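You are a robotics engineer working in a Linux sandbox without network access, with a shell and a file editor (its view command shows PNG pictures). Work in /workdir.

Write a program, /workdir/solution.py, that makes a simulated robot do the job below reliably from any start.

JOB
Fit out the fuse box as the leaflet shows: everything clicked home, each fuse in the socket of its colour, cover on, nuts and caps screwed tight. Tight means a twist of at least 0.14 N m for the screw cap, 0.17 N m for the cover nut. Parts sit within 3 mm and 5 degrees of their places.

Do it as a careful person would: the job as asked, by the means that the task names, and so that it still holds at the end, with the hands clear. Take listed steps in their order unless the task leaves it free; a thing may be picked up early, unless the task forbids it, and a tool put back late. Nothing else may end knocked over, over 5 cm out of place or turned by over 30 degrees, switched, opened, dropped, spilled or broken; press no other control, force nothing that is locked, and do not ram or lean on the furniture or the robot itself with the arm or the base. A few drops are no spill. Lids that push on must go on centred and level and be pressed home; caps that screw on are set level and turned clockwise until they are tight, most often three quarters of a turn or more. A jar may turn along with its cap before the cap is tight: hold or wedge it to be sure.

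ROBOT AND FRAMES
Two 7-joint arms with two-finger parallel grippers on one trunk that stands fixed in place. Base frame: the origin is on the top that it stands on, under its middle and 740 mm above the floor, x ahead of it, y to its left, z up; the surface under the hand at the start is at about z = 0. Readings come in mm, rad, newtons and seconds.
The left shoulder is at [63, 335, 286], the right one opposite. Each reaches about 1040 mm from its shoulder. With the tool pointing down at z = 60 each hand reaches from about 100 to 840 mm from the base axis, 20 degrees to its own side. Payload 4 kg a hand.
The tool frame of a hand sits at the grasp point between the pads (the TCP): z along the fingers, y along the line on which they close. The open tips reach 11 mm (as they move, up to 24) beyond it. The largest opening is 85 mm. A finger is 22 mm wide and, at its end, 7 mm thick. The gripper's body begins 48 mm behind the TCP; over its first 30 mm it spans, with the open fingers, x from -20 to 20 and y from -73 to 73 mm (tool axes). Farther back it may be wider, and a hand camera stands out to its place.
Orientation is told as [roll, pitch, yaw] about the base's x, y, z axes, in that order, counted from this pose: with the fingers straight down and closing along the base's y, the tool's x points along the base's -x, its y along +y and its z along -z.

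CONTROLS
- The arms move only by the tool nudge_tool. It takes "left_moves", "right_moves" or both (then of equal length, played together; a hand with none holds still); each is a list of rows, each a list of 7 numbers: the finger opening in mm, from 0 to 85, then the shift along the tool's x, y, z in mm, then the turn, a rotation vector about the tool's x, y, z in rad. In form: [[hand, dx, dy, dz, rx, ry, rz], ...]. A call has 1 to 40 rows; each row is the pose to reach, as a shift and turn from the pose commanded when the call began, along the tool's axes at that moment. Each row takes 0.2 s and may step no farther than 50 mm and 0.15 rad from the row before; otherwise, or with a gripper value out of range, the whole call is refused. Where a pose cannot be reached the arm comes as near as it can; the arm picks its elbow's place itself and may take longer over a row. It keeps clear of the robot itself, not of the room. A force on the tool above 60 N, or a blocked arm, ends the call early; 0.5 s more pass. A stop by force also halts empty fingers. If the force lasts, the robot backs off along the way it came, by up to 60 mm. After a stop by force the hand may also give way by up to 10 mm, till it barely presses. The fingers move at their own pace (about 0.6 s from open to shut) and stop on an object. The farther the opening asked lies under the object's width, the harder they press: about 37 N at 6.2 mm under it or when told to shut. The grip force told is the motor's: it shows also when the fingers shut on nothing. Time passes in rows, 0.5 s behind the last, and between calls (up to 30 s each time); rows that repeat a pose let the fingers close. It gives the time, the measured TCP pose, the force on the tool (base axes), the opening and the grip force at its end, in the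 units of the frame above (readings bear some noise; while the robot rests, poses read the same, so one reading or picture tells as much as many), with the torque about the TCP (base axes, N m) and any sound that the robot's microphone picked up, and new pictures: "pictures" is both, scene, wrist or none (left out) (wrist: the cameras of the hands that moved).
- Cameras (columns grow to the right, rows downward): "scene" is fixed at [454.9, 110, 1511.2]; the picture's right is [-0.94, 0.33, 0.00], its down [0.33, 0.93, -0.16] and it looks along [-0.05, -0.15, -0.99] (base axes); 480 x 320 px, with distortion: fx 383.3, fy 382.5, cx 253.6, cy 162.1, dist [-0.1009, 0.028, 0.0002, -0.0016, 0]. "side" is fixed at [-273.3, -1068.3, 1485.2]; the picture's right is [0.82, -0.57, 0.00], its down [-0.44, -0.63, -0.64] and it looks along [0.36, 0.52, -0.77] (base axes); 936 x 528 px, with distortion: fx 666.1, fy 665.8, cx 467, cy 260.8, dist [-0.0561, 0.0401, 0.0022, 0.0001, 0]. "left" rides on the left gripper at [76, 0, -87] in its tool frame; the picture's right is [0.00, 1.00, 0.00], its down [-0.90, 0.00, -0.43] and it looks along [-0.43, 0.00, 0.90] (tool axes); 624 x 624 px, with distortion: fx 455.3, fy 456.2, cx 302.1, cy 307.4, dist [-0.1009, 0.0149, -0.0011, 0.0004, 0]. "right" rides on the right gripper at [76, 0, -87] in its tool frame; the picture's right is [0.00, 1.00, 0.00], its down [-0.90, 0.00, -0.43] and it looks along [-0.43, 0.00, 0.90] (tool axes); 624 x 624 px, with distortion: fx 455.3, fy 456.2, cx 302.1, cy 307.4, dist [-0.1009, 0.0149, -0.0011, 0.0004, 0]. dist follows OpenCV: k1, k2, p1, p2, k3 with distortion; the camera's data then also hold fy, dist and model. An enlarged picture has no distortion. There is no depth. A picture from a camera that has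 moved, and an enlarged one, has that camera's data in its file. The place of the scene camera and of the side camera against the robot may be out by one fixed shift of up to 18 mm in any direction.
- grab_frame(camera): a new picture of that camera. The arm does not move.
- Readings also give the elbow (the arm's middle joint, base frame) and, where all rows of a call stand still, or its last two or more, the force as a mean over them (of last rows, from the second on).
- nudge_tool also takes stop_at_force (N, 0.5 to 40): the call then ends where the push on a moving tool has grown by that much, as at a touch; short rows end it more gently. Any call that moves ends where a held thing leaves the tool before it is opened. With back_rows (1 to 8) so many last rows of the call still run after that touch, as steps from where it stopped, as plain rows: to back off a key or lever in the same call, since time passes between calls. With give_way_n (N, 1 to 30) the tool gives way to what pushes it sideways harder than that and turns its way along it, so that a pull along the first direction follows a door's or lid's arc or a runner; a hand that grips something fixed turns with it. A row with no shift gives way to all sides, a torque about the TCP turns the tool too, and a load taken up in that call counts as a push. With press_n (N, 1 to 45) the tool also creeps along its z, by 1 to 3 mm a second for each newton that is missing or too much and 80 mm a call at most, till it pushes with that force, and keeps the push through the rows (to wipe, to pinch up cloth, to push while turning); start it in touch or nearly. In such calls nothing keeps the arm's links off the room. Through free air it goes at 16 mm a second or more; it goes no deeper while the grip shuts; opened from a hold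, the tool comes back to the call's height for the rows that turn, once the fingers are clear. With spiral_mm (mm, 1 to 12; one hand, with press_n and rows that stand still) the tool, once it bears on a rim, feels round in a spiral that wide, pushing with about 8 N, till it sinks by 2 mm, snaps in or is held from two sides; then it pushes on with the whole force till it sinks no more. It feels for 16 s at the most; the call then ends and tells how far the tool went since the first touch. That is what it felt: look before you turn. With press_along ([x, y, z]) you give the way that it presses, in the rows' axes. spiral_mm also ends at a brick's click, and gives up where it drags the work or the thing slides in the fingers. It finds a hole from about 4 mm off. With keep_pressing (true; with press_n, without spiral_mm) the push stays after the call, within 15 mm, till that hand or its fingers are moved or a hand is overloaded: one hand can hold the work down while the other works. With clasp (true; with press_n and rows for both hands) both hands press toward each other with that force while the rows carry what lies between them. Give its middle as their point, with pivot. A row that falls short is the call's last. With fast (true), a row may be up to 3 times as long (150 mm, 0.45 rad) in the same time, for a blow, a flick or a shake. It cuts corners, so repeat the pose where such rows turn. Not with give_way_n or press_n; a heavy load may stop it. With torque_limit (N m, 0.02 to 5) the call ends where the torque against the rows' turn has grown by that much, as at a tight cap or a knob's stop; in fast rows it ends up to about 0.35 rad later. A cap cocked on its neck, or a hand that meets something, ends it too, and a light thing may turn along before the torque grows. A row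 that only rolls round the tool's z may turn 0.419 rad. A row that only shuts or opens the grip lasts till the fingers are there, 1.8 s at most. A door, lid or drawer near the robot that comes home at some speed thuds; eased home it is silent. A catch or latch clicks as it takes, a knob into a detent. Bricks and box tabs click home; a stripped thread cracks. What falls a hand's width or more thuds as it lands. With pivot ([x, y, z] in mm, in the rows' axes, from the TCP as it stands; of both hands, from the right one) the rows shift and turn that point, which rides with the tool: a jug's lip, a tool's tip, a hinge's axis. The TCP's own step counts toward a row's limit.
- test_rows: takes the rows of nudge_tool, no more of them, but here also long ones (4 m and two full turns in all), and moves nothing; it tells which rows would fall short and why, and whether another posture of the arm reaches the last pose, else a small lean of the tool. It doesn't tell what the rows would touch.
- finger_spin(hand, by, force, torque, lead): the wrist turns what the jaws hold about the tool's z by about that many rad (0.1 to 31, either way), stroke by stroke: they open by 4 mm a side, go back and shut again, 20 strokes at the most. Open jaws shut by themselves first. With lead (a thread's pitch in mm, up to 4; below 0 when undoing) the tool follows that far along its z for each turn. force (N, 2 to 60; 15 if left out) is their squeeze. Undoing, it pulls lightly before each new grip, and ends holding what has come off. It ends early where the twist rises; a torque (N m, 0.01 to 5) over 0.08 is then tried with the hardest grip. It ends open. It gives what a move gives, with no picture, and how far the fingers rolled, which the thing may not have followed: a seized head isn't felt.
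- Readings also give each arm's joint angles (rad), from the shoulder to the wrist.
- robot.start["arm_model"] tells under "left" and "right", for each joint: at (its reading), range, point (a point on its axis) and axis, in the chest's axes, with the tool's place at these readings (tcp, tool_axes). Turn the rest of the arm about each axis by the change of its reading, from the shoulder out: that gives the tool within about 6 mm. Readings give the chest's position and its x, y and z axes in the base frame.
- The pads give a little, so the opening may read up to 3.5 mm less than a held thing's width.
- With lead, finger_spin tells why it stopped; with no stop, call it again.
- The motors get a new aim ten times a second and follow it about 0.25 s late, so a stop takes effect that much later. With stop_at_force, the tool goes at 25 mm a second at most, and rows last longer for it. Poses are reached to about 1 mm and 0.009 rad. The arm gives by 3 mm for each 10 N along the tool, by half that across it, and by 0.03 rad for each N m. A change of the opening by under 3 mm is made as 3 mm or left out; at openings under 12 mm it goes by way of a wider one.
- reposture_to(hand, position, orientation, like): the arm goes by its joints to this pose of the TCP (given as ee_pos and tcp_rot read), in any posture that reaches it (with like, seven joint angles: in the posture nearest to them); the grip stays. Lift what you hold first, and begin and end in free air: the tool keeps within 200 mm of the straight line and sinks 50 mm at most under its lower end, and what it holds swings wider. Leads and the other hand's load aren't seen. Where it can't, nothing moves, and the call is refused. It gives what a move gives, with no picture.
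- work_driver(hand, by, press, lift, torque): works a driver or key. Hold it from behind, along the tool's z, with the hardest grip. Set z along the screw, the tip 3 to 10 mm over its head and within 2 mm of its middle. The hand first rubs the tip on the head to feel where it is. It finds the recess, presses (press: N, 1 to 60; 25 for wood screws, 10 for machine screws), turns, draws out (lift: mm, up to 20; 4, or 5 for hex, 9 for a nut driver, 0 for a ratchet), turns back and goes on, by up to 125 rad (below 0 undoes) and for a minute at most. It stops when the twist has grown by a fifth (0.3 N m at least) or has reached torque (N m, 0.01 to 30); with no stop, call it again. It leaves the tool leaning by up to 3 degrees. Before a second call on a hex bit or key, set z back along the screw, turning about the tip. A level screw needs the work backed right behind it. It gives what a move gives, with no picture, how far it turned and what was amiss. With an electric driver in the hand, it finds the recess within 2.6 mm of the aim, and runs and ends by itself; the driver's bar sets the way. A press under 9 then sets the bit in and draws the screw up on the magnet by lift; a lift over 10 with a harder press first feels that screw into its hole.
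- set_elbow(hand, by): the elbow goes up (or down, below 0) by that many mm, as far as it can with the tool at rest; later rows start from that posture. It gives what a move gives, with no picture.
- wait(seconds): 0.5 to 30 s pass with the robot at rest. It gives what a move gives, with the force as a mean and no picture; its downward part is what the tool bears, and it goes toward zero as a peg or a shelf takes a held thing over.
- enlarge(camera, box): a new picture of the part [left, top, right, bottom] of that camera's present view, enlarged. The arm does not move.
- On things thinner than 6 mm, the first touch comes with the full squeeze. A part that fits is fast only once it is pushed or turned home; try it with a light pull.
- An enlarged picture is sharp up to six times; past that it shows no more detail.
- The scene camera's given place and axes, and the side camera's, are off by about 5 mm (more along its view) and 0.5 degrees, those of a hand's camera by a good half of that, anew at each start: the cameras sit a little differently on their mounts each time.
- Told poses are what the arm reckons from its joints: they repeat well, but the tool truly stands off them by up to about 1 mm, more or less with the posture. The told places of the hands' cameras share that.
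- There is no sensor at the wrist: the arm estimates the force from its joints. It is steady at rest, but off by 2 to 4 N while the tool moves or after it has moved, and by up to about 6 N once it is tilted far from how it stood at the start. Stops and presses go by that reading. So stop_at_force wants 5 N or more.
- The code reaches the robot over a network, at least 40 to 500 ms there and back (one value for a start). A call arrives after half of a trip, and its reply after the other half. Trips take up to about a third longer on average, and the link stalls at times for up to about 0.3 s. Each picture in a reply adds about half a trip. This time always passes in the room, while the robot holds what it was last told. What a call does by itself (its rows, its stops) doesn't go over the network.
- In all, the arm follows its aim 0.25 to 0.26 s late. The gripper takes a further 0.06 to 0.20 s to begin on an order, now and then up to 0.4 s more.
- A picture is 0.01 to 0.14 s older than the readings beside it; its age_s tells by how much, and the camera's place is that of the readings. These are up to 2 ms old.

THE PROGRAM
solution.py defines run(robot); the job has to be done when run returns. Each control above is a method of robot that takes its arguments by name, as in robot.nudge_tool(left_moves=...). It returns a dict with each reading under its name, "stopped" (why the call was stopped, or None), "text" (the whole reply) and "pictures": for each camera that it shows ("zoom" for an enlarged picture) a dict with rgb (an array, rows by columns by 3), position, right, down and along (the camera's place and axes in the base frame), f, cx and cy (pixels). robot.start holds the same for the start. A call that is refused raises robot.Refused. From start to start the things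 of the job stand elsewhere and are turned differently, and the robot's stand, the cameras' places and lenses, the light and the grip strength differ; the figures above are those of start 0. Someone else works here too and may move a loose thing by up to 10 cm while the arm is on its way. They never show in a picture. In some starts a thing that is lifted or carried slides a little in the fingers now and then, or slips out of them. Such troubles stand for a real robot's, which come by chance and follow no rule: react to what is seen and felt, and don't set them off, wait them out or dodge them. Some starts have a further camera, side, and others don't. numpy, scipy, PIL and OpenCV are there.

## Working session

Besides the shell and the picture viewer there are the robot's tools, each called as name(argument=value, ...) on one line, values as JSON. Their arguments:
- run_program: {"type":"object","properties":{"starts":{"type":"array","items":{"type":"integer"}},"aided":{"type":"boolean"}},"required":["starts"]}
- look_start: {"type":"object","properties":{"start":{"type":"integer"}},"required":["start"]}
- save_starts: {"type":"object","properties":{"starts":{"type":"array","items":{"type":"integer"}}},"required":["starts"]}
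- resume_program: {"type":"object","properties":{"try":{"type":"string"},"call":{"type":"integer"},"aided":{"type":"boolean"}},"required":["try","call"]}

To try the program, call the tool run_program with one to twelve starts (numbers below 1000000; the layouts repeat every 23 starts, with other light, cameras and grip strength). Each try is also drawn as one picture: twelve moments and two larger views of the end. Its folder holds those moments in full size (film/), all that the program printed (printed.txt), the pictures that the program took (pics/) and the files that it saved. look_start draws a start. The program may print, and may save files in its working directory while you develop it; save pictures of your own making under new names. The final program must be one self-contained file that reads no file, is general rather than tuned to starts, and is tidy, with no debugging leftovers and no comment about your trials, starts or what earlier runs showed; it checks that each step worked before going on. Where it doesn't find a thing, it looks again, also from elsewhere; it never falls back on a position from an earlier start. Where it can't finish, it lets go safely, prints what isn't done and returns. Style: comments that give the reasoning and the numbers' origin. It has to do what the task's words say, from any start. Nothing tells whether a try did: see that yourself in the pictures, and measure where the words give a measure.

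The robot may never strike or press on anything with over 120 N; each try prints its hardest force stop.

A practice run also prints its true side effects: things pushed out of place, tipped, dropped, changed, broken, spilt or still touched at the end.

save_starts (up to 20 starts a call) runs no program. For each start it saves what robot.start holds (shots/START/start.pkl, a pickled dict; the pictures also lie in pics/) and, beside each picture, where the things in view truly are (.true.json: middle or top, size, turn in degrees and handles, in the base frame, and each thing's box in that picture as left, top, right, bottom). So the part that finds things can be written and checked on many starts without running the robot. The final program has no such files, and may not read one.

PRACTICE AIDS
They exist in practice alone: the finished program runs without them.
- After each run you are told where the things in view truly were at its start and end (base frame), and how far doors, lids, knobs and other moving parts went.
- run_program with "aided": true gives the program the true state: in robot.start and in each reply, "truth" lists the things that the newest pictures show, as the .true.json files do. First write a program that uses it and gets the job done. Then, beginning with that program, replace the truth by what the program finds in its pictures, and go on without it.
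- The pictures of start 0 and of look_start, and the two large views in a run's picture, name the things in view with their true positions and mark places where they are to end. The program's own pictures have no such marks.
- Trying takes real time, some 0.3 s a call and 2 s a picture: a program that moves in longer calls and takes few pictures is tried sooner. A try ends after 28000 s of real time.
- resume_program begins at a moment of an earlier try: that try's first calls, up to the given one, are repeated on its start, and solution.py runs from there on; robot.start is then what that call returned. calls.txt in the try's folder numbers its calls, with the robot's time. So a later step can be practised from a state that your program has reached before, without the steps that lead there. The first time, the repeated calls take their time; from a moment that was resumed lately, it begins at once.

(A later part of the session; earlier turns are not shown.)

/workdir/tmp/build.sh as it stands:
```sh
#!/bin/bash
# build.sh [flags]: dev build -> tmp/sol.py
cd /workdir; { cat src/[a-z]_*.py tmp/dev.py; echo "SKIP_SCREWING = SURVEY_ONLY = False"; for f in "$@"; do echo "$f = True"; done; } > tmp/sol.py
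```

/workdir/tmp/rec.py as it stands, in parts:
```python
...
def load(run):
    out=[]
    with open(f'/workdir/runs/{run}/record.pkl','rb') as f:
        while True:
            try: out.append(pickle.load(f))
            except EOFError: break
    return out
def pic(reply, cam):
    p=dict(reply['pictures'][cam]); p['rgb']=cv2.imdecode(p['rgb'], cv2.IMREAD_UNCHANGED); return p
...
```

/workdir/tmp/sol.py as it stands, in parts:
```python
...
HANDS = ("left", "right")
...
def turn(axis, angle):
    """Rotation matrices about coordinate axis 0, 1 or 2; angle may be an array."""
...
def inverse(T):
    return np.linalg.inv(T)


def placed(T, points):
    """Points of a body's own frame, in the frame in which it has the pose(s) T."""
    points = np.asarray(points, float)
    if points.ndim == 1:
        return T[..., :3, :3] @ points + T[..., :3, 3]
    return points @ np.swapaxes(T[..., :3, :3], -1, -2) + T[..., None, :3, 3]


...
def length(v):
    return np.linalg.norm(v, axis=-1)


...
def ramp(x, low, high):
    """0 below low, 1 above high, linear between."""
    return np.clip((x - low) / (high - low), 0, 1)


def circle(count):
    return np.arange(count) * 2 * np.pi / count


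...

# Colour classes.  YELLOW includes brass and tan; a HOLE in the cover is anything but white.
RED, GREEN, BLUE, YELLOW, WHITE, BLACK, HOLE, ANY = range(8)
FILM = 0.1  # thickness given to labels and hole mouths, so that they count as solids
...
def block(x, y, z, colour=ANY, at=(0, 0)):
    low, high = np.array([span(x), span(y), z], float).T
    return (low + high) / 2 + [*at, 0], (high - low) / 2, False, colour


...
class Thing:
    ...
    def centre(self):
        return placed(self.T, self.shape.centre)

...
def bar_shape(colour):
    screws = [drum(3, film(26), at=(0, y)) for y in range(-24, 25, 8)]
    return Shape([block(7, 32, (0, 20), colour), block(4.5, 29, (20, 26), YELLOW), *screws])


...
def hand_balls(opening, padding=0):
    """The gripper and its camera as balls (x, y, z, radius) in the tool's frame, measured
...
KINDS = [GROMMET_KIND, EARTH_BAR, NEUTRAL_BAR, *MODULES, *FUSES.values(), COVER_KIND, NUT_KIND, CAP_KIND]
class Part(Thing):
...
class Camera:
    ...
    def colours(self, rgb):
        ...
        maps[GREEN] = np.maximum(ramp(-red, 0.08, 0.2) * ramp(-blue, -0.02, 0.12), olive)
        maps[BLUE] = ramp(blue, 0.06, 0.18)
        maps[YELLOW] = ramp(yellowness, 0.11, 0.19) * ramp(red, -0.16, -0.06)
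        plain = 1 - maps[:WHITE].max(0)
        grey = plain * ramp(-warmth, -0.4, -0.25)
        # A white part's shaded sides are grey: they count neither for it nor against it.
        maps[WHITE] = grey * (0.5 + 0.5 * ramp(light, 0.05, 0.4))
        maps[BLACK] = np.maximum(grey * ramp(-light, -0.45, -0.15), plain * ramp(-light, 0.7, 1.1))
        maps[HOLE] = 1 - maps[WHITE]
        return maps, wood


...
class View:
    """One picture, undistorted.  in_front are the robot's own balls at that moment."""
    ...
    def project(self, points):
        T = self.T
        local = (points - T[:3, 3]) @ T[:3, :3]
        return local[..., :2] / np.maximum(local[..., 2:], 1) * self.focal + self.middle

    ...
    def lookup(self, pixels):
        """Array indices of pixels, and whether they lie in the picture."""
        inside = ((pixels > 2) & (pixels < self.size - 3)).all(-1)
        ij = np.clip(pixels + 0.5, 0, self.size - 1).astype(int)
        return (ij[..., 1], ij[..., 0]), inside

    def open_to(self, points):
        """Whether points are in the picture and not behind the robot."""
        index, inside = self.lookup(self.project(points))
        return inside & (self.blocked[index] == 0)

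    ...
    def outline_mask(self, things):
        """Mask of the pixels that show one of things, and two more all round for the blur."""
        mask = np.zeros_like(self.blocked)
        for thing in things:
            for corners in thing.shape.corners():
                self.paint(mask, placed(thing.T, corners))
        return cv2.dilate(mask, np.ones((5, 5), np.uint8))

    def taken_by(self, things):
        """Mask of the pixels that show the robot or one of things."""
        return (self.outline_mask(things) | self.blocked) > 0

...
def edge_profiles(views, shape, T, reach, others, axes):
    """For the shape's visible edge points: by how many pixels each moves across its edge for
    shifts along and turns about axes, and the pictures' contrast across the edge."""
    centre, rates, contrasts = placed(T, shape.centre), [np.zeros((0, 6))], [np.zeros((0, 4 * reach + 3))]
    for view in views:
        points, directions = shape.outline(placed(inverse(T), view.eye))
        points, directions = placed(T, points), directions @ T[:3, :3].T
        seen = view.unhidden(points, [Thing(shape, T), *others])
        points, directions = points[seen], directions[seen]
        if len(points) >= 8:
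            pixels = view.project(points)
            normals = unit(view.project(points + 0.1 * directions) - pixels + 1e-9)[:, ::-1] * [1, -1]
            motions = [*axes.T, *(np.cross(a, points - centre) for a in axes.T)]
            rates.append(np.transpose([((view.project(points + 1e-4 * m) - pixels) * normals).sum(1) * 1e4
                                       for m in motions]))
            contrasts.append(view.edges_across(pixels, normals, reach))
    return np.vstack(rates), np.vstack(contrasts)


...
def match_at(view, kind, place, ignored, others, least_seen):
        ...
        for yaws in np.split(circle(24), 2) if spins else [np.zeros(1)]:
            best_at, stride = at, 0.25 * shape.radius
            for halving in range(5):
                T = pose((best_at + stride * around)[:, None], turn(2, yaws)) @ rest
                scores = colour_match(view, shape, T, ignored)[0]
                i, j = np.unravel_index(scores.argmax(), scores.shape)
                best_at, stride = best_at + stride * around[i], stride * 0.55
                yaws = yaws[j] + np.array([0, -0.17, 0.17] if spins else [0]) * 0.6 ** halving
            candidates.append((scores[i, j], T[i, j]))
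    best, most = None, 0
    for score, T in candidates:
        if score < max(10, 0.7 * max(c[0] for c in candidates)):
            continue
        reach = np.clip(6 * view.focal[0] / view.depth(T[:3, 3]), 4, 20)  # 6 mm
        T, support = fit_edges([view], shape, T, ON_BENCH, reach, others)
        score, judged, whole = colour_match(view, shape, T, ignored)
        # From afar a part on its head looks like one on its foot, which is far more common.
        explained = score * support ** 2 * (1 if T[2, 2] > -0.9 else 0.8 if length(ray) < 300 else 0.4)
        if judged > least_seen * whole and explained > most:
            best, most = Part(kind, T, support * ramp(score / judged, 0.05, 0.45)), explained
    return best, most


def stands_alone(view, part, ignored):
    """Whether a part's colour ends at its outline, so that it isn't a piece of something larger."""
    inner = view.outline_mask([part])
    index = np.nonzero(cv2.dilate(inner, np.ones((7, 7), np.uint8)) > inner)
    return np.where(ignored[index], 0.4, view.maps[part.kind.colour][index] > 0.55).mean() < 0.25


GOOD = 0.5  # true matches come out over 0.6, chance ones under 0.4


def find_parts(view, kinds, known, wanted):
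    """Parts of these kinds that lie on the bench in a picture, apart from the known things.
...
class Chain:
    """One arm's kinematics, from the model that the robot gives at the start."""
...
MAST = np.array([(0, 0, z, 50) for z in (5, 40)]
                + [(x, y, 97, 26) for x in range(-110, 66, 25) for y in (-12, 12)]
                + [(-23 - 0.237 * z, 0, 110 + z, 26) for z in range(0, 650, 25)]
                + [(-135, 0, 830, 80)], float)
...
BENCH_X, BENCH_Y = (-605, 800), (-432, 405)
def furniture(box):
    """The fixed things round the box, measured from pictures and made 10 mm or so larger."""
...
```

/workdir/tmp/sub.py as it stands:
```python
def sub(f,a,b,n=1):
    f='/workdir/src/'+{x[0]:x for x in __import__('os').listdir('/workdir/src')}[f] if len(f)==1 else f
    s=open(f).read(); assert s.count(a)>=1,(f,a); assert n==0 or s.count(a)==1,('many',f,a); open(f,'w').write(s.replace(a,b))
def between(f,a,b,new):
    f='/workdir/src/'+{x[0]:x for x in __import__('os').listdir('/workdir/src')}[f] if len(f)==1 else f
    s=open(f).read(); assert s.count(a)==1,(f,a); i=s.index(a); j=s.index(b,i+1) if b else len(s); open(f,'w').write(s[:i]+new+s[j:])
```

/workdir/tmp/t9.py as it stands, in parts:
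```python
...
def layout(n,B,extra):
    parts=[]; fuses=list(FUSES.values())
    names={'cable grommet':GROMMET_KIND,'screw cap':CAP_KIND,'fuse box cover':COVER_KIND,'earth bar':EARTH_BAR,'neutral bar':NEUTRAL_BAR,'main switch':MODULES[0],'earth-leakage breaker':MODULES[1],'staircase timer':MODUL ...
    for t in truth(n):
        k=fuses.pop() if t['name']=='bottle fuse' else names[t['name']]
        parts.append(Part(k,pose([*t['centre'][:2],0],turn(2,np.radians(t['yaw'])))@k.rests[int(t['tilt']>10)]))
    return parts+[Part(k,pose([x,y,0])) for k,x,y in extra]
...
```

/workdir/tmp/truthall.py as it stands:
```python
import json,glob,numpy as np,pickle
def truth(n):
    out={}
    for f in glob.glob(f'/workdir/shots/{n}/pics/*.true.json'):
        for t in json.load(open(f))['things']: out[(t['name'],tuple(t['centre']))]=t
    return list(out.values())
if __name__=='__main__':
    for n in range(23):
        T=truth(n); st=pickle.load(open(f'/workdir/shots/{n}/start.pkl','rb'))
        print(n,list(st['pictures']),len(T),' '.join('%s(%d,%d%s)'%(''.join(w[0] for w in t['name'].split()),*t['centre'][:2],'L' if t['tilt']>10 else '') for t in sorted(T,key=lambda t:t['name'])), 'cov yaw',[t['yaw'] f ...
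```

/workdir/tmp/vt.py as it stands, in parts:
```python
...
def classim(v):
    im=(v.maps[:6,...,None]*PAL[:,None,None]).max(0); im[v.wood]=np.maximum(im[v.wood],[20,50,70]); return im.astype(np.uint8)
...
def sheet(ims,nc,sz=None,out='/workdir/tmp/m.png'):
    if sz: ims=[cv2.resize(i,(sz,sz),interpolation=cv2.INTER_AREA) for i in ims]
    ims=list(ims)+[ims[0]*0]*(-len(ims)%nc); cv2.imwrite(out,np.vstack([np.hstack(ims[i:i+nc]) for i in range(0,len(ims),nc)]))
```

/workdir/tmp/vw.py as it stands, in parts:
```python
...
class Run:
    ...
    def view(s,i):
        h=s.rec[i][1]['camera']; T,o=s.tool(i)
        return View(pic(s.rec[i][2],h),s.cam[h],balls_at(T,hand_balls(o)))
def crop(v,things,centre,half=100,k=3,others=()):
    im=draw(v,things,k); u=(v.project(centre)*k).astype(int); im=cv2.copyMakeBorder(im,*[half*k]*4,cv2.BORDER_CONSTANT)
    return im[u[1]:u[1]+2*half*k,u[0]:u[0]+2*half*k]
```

```bash
cd /workdir/tmp; cat > t10.py <<'E'
from vw import *
import sol
def surveys(run):
    R=Run(run); box,parts,cols=pickle.load(open(f'/workdir/runs/{run}/layout.pkl','rb'))
    start=R.rec[0][2]; chains={h:Chain(start,h) for h in HANDS}
    views={}
    for i,(n,k,r) in enumerate(R.rec):
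        if n=='grab_frame':
            h=k['camera']; j=i
            while isinstance(R.rec[j][2],str) or 'left_ee_pos' not in R.rec[j][2]: j-=1
            rr=R.rec[j][2]
            balls=np.vstack([MAST]+[np.hstack(chains[x].balls(np.array([rr[x+'_joint angles']]),hand_balls(rr[x+'_opening'])))[0] for x in HANDS])
            views[i]=View(pic(r,h),R.cam[h],balls)
    return R,box,views
if __name__=='__main__':
    K={k.name:k for k in KINDS}; ims=[]
    for run,name,call in (('017_start0','yellow fuse',25),('017_start0','earth bar',None),('017_start2','green fuse',None),('017_start4','grommet',29),('017_start4','yellow fuse',31),('017_start9','grommet',20)):
        R,box,views=surveys(run); parts=pickle.load(open(f'/workdir/runs/{run}/layout.pkl','rb'))[1]
        n,T,q=min((p for p in parts if p[0]==name),key=lambda p:p[2]); p=Part(K[n],T,q)
        vis=[i for i,v in views.items() if v.open_to(p.centre[None])[0]]; print(run,name,vis)
        i=call if call in vis else vis[0] if not call else min(vis,key=lambda i:abs(i-call))
        ims.append(crop(views[i],[p],p.centre,70,3))
    sheet(ims,3)
E
python t10.py
```

```text
017_start0 yellow fuse [4, 26, 28, 30]
017_start0 earth bar [4, 6, 9, 12, 20, 23, 26, 28, 32, 44]
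017_start2 green fuse [4, 6, 8, 10, 15, 18, 22, 26, 35, 37, 44, 50, 55]
017_start4 grommet [29, 31, 38, 52]
017_start4 yellow fuse [8, 31, 38, 40, 50, 52]
017_start9 grommet [4, 20, 26, 28, 32, 34, 36]
```

View /workdir/tmp/m.png

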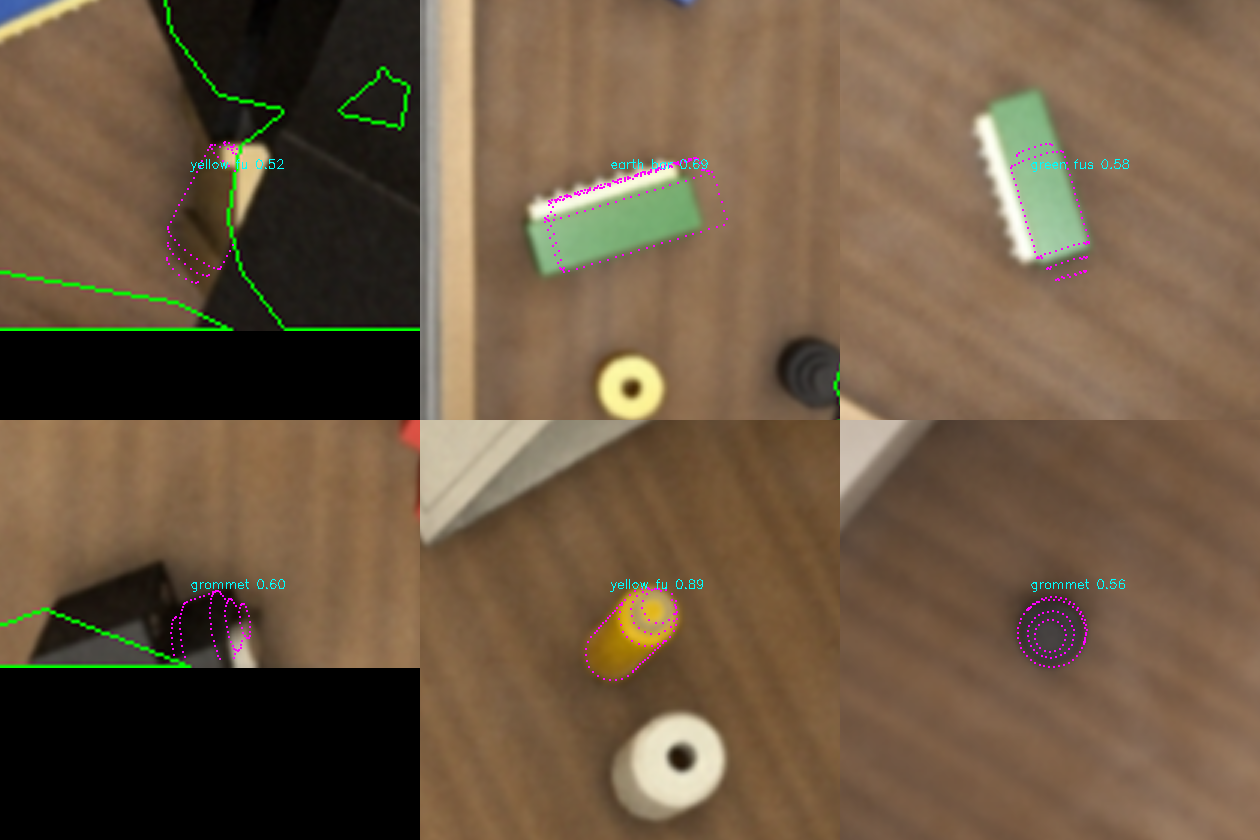

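```bash
cd /workdir/tmp; python - <<'E'
from t10 import *
ims=[]
for run,i,at in (('017_start0',4,(205,-51,7)),('017_start0',23,(205,-51,7)),('017_start2',4,(149,25,7)),('017_start2',18,(149,25,7)),('017_start3',20,(303,-135,38)),('017_start4',31,(441,-336,18))):
    R,box,views=surveys(run); v=views[i]; u=v.project(np.array(at,float)).astype(int)
    for im in (np.clip(v.smooth[:,:,::-1],0,255).astype(np.uint8),classim(v)):
        im=cv2.copyMakeBorder(im,*[75]*4,cv2.BORDER_CONSTANT); ims.append(cv2.resize(im[u[1]:u[1]+150,u[0]:u[0]+150],None,fx=2,fy=2,interpolation=cv2.INTER_NEAREST))
    print(run,i,v.smooth[u[1],u[0]], np.median(v.smooth[v.wood],0))
sheet(ims,4)
E
```

```text
017_start0 4 [132.38 180.38 124.57] [123.98  96.19  71.15]
017_start0 23 [ 92.52 152.32  87.65] [118.4   91.61  68.06]
017_start2 4 [149.11 194.21 147.39] [129.03 102.01  79.23]
017_start2 18 [ 61.8  132.15  66.6 ] [114.2   88.02  66.89]Traceback (most recent call last):
  File "<stdin>", line 7, in <module>
IndexError: index 624 is out of bounds for axis 0 with size 624
```

View /workdir/tmp/m.png

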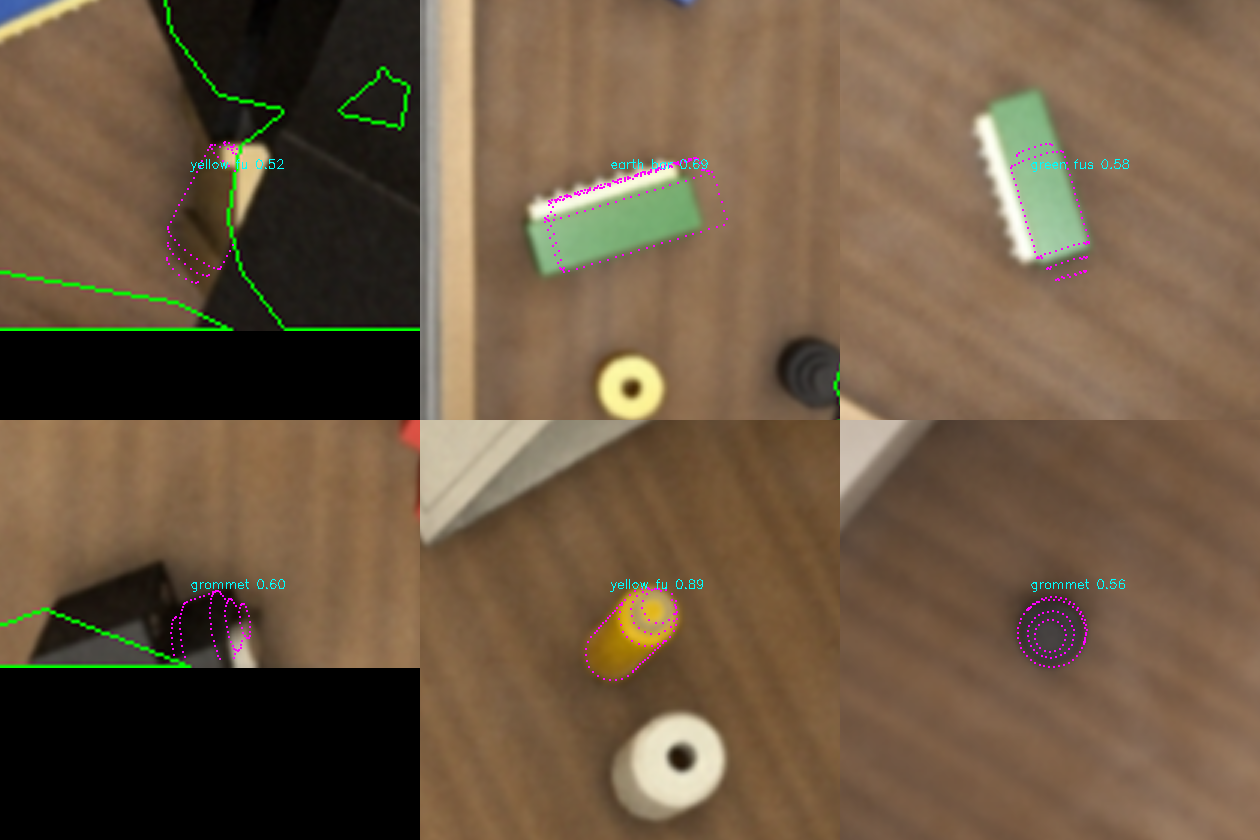

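```bash
cd /workdir/tmp; python - <<'E'
from t10 import *
ims=[]
for run,i,at in (('017_start0',4,(205,-51,7)),('017_start0',23,(205,-51,7)),('017_start2',4,(149,25,7)),('017_start2',18,(149,25,7)),('017_start3',18,(303,-135,38)),('017_start4',31,(441,-336,18))):
    R,box,views=surveys(run); v=views[i]; u=v.project(np.array(at,float)).astype(int).clip(0,623)
    for im in (np.clip(v.smooth[:,:,::-1],0,255).astype(np.uint8),classim(v)):
        im=cv2.copyMakeBorder(im,*[75]*4,cv2.BORDER_CONSTANT); ims.append(cv2.resize(im[u[1]:u[1]+150,u[0]:u[0]+150],None,fx=2,fy=2,interpolation=cv2.INTER_NEAREST))
sheet(ims,4)
E
```

```text
(no output)
```

View /workdir/tmp/m.png

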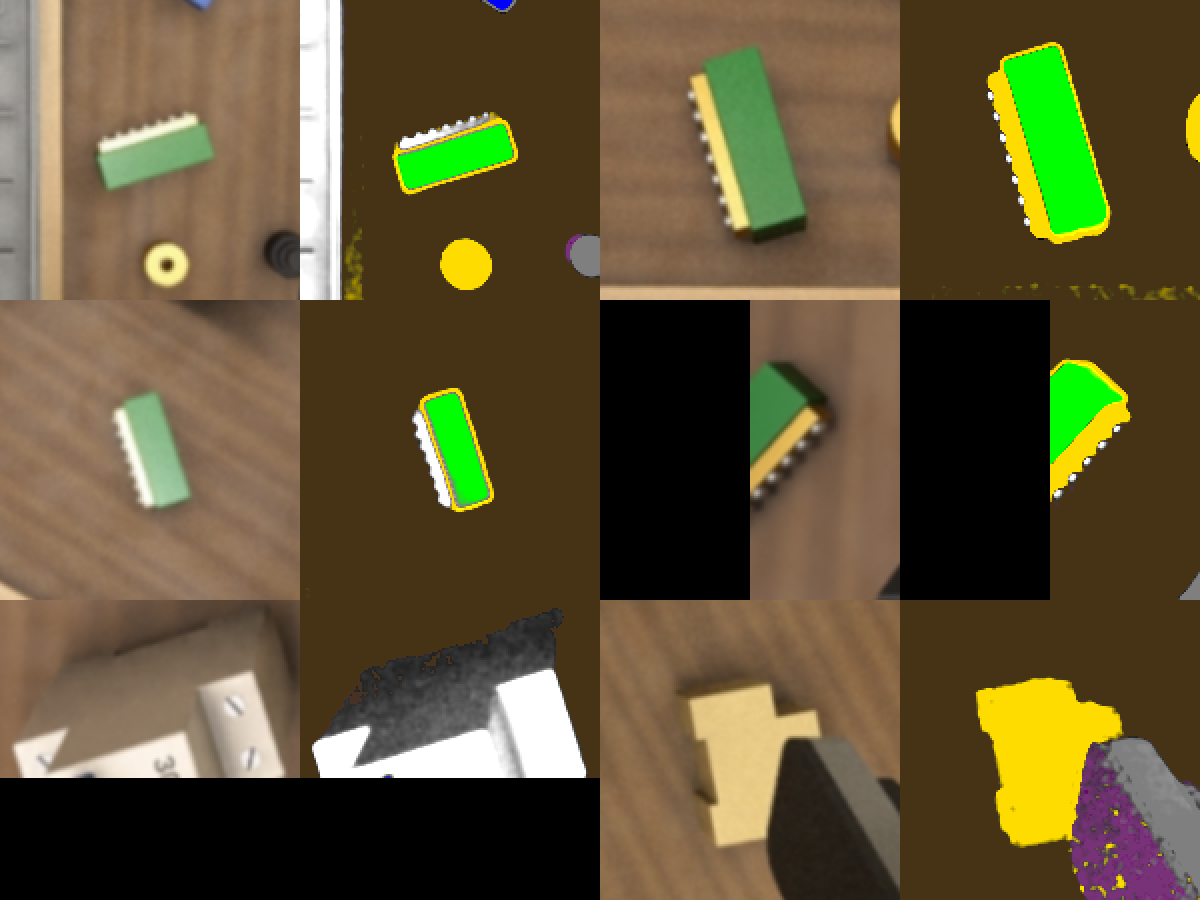

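```bash
cd /workdir/tmp; python - <<'E'
from sub import *
sub('b','''# Colour classes.  YELLOW includes brass and tan; a HOLE in the cover is anything but white.
RED, GREEN, BLUE, YELLOW, WHITE, BLACK, HOLE, ANY = range(8)''','''# Colour classes.  YELLOW includes tan, and BRASS is yellow or glares; a HOLE in the cover is
# anything but white.
RED, GREEN, BLUE, YELLOW, WHITE, BLACK, BRASS, HOLE, ANY = range(9)''')
sub('b','block(4.5, 29, (20, 26), YELLOW)','block(4.5, 29, (20, 26), BRASS)')
sub('d','''        maps[HOLE] =''','''        maps[BRASS] = np.maximum(maps[YELLOW], plain * ramp(light, 0.5, 0.75))
        maps[HOLE] =''')
sub('d','''        points, directions = points[seen], directions[seen]
        if len(points) >= 8:
            pixels = view.project(points)
''','''        # Edges that crowd together in the picture count once.
        kept = np.flatnonzero(seen)[np.unique(view.project(points[seen]) // 3, axis=0, return_index=True)[1]]
        points, directions = points[kept], directions[kept]
        if len(points) >= 8:
            pixels = view.project(points)
''')
sub('d','''            candidates.append((scores[i, j], T[i, j]))
    best, most = None, 0
    for score, T in candidates:
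        if score < max(10, 0.7 * max(c[0] for c in candidates)):
            continue
''','''            # From afar a part on its head looks like one on its foot, which is far more common.
            odds = 1 if rest[2, 2] > -0.9 else 0.8 if length(ray) < 300 else 0.5
            candidates.append((odds * scores[i, j], odds, T[i, j]))
    best, most = None, 0
    for score, odds, T in candidates:
        if score < max(10, 0.6 * max(c[0] for c in candidates)):
            continue
''')
sub('d','''        # From afar a part on its head looks like one on its foot, which is far more common.
        explained = score * support ** 2 * (1 if T[2, 2] > -0.9 else 0.8 if length(ray) < 300 else 0.4)
''','''        explained = odds * score * support ** 2
''')
between('d','def stands_alone','GOOD =','''def stands_alone(view, part, ignored):
    """Whether there is mostly bare wood round a part, so that it isn't a piece of something
    larger.  What can't be seen counts half."""
    inner = view.outline_mask([part])
    ring = np.argwhere(cv2.dilate(np.pad(inner, 3), np.ones((7, 7), np.uint8)) > np.pad(inner, 3)) - 3
    index, inside = view.lookup(ring[:, ::-1])
    return inside.mean() > 0.9 and np.where(ignored[index], 0.5, ~view.wood[index]).mean() < 0.22


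''')
E
cat > t11.py <<'E'
"""perception regression: every survey view, all kinds"""
from t10 import *
from truthall import truth
import glob,os
NAMES={'cable grommet':'grommet','screw cap':'cap','fuse box cover':'cover','staircase timer':'timer','bottle fuse':'fuse'}
def check(run,bad,stats):
    n=int(run.split('start')[1])%23; R,box,views=surveys(run); T=[(NAMES.get(t['name'],t['name']),np.array(t['centre']),t['tilt']>10) for t in truth(n)]
    fur=furniture(box)
    def wanted(P):
        x,y,_=placed(inverse(box),P).T; return (x>BENCH_X[0])&(x<BENCH_X[1])&(y>BENCH_Y[0])&(y<BENCH_Y[1])
    t=time.time(); seen={i:find_parts(v,KINDS,fur,wanted) for i,v in list(views.items())[:14]}; stats['t']+=time.time()-t; stats['views']+=len(seen)
    every=[(i,p) for i in seen for p in seen[i]]
    for i,p in every:
        name='fuse' if 'fuse' in p.kind.name else p.kind.name
        near=[(length((p.centre-c)[:2]),l) for nm,c,l in T if nm==name]
        d,l=min(near,default=(1e3,0))
        if name in('grommet','nut') and d>10:
            clash=any(length((p.centre-c)[:2])<35 for _,c,_ in T); d,l=(1e3 if clash or not any(j!=i and o.kind is p.kind and length(o.centre-p.centre)<10 for j,o in every) and p.quality<.7 else 0),False
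        ok=d<7 and (p.T[2,2]>.9 if not l else abs(p.T[2,2])<.1)
        stats['ok' if ok else 'bad']+=1
        if ok: stats['q'].setdefault(name,[]).append(p.quality)
        else: print('BAD',run,i,p.kind,p.centre.round(),'up %.0f q %.2f d %.0f'%(p.T[2,2],p.quality,d)); bad.append(crop(views[i],[p],p.centre,60,2))
    for i,v in views.items():
        if i not in seen: continue
        taken=v.taken_by(fur)
        for nm,c,l in T:
            r={'cover':170,'fuse':28,'cap':25,'grommet':20}.get(nm,55 if 'bar' not in nm else 38)
            P=c+r*np.vstack([turn(2,circle(16))[:,:,0],[0,0,0]]); idx,ins=v.lookup(v.project(P))
            if ins.all() and not taken[idx].any() and not any(length((p.centre-c)[:2])<12 for p in seen[i]):
                stats['miss']+=1; print('MISS',run,i,nm,c); bad.append(crop(v,[],c,60,2))
if __name__=='__main__':
    bad=[]; stats=dict(ok=0,bad=0,miss=0,t=0,views=0,q={})
    for pat in sys.argv[1:]:
        for f in sorted(glob.glob(f'/workdir/runs/{pat}/layout.pkl')): check(f.split('/')[-2],bad,stats)
    print({k:v for k,v in stats.items() if k!='q'}); print({k:np.percentile(v,[0,10,50]).round(2).tolist() for k,v in stats['q'].items()})
    if bad: sheet(bad[:30],6)
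E
cd ..; bash tmp/build.sh; cd tmp; time python t11.py '017_*'
```

```text
MISS 017_start0 30 fuse [ 226. -461.   25.]
BAD 017_start2 29 grommet [241. 321.  13.] up 0 q 0.55 d 0
MISS 017_start2 35 fuse [ 148. -168.   25.]
MISS 017_start2 35 cap [ 419. -396.   17.]
MISS 017_start4 31 fuse [ 340. -281.   25.]
MISS 017_start4 38 fuse [ 340. -281.   25.]
MISS 017_start4 38 fuse [355. -93.  25.]
MISS 017_start7 4 fuse [205. -30.  25.]
MISS 017_start9 20 fuse [ 183. -173.   25.]
MISS 017_start9 22 fuse [ 183. -173.   25.]
MISS 017_start9 22 fuse [ 165. -296.   25.]
MISS 017_start9 26 fuse [ 183. -173.   25.]
MISS 017_start9 26 fuse [ 165. -296.   25.]
MISS 017_start9 26 fuse [ 132. -385.   25.]
MISS 017_start9 26 earth bar [ 365. -420.    7.]
MISS 017_start9 28 fuse [ 183. -173.   25.]
{'ok': 388, 'bad': 1, 'miss': 15, 't': 361.51520705223083, 'views': 77}
{'bell transformer': [0.65, 0.69, 0.8], 'neutral bar': [0.53, 0.64, 0.91], 'earth bar': [0.65, 0.68, 0.94], 'cap': [0.54, 0.58, 0.69], 'nut': [0.56, 0.68, 0.79], 'grommet': [0.56, 0.69, 0.83], 'fuse': [0.5, 0.58, 0.81], 'cover': [0.88, 0.94, 0.97], 'timer': [0.78, 0.81, 0.92], 'earth-leakage breaker': [0.61, 0.65, 0.79], 'main switch': [0.65, 0.72, 0.86]}
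real	6m8.119s
user	6m33.100s
sys	0m0.850s
```

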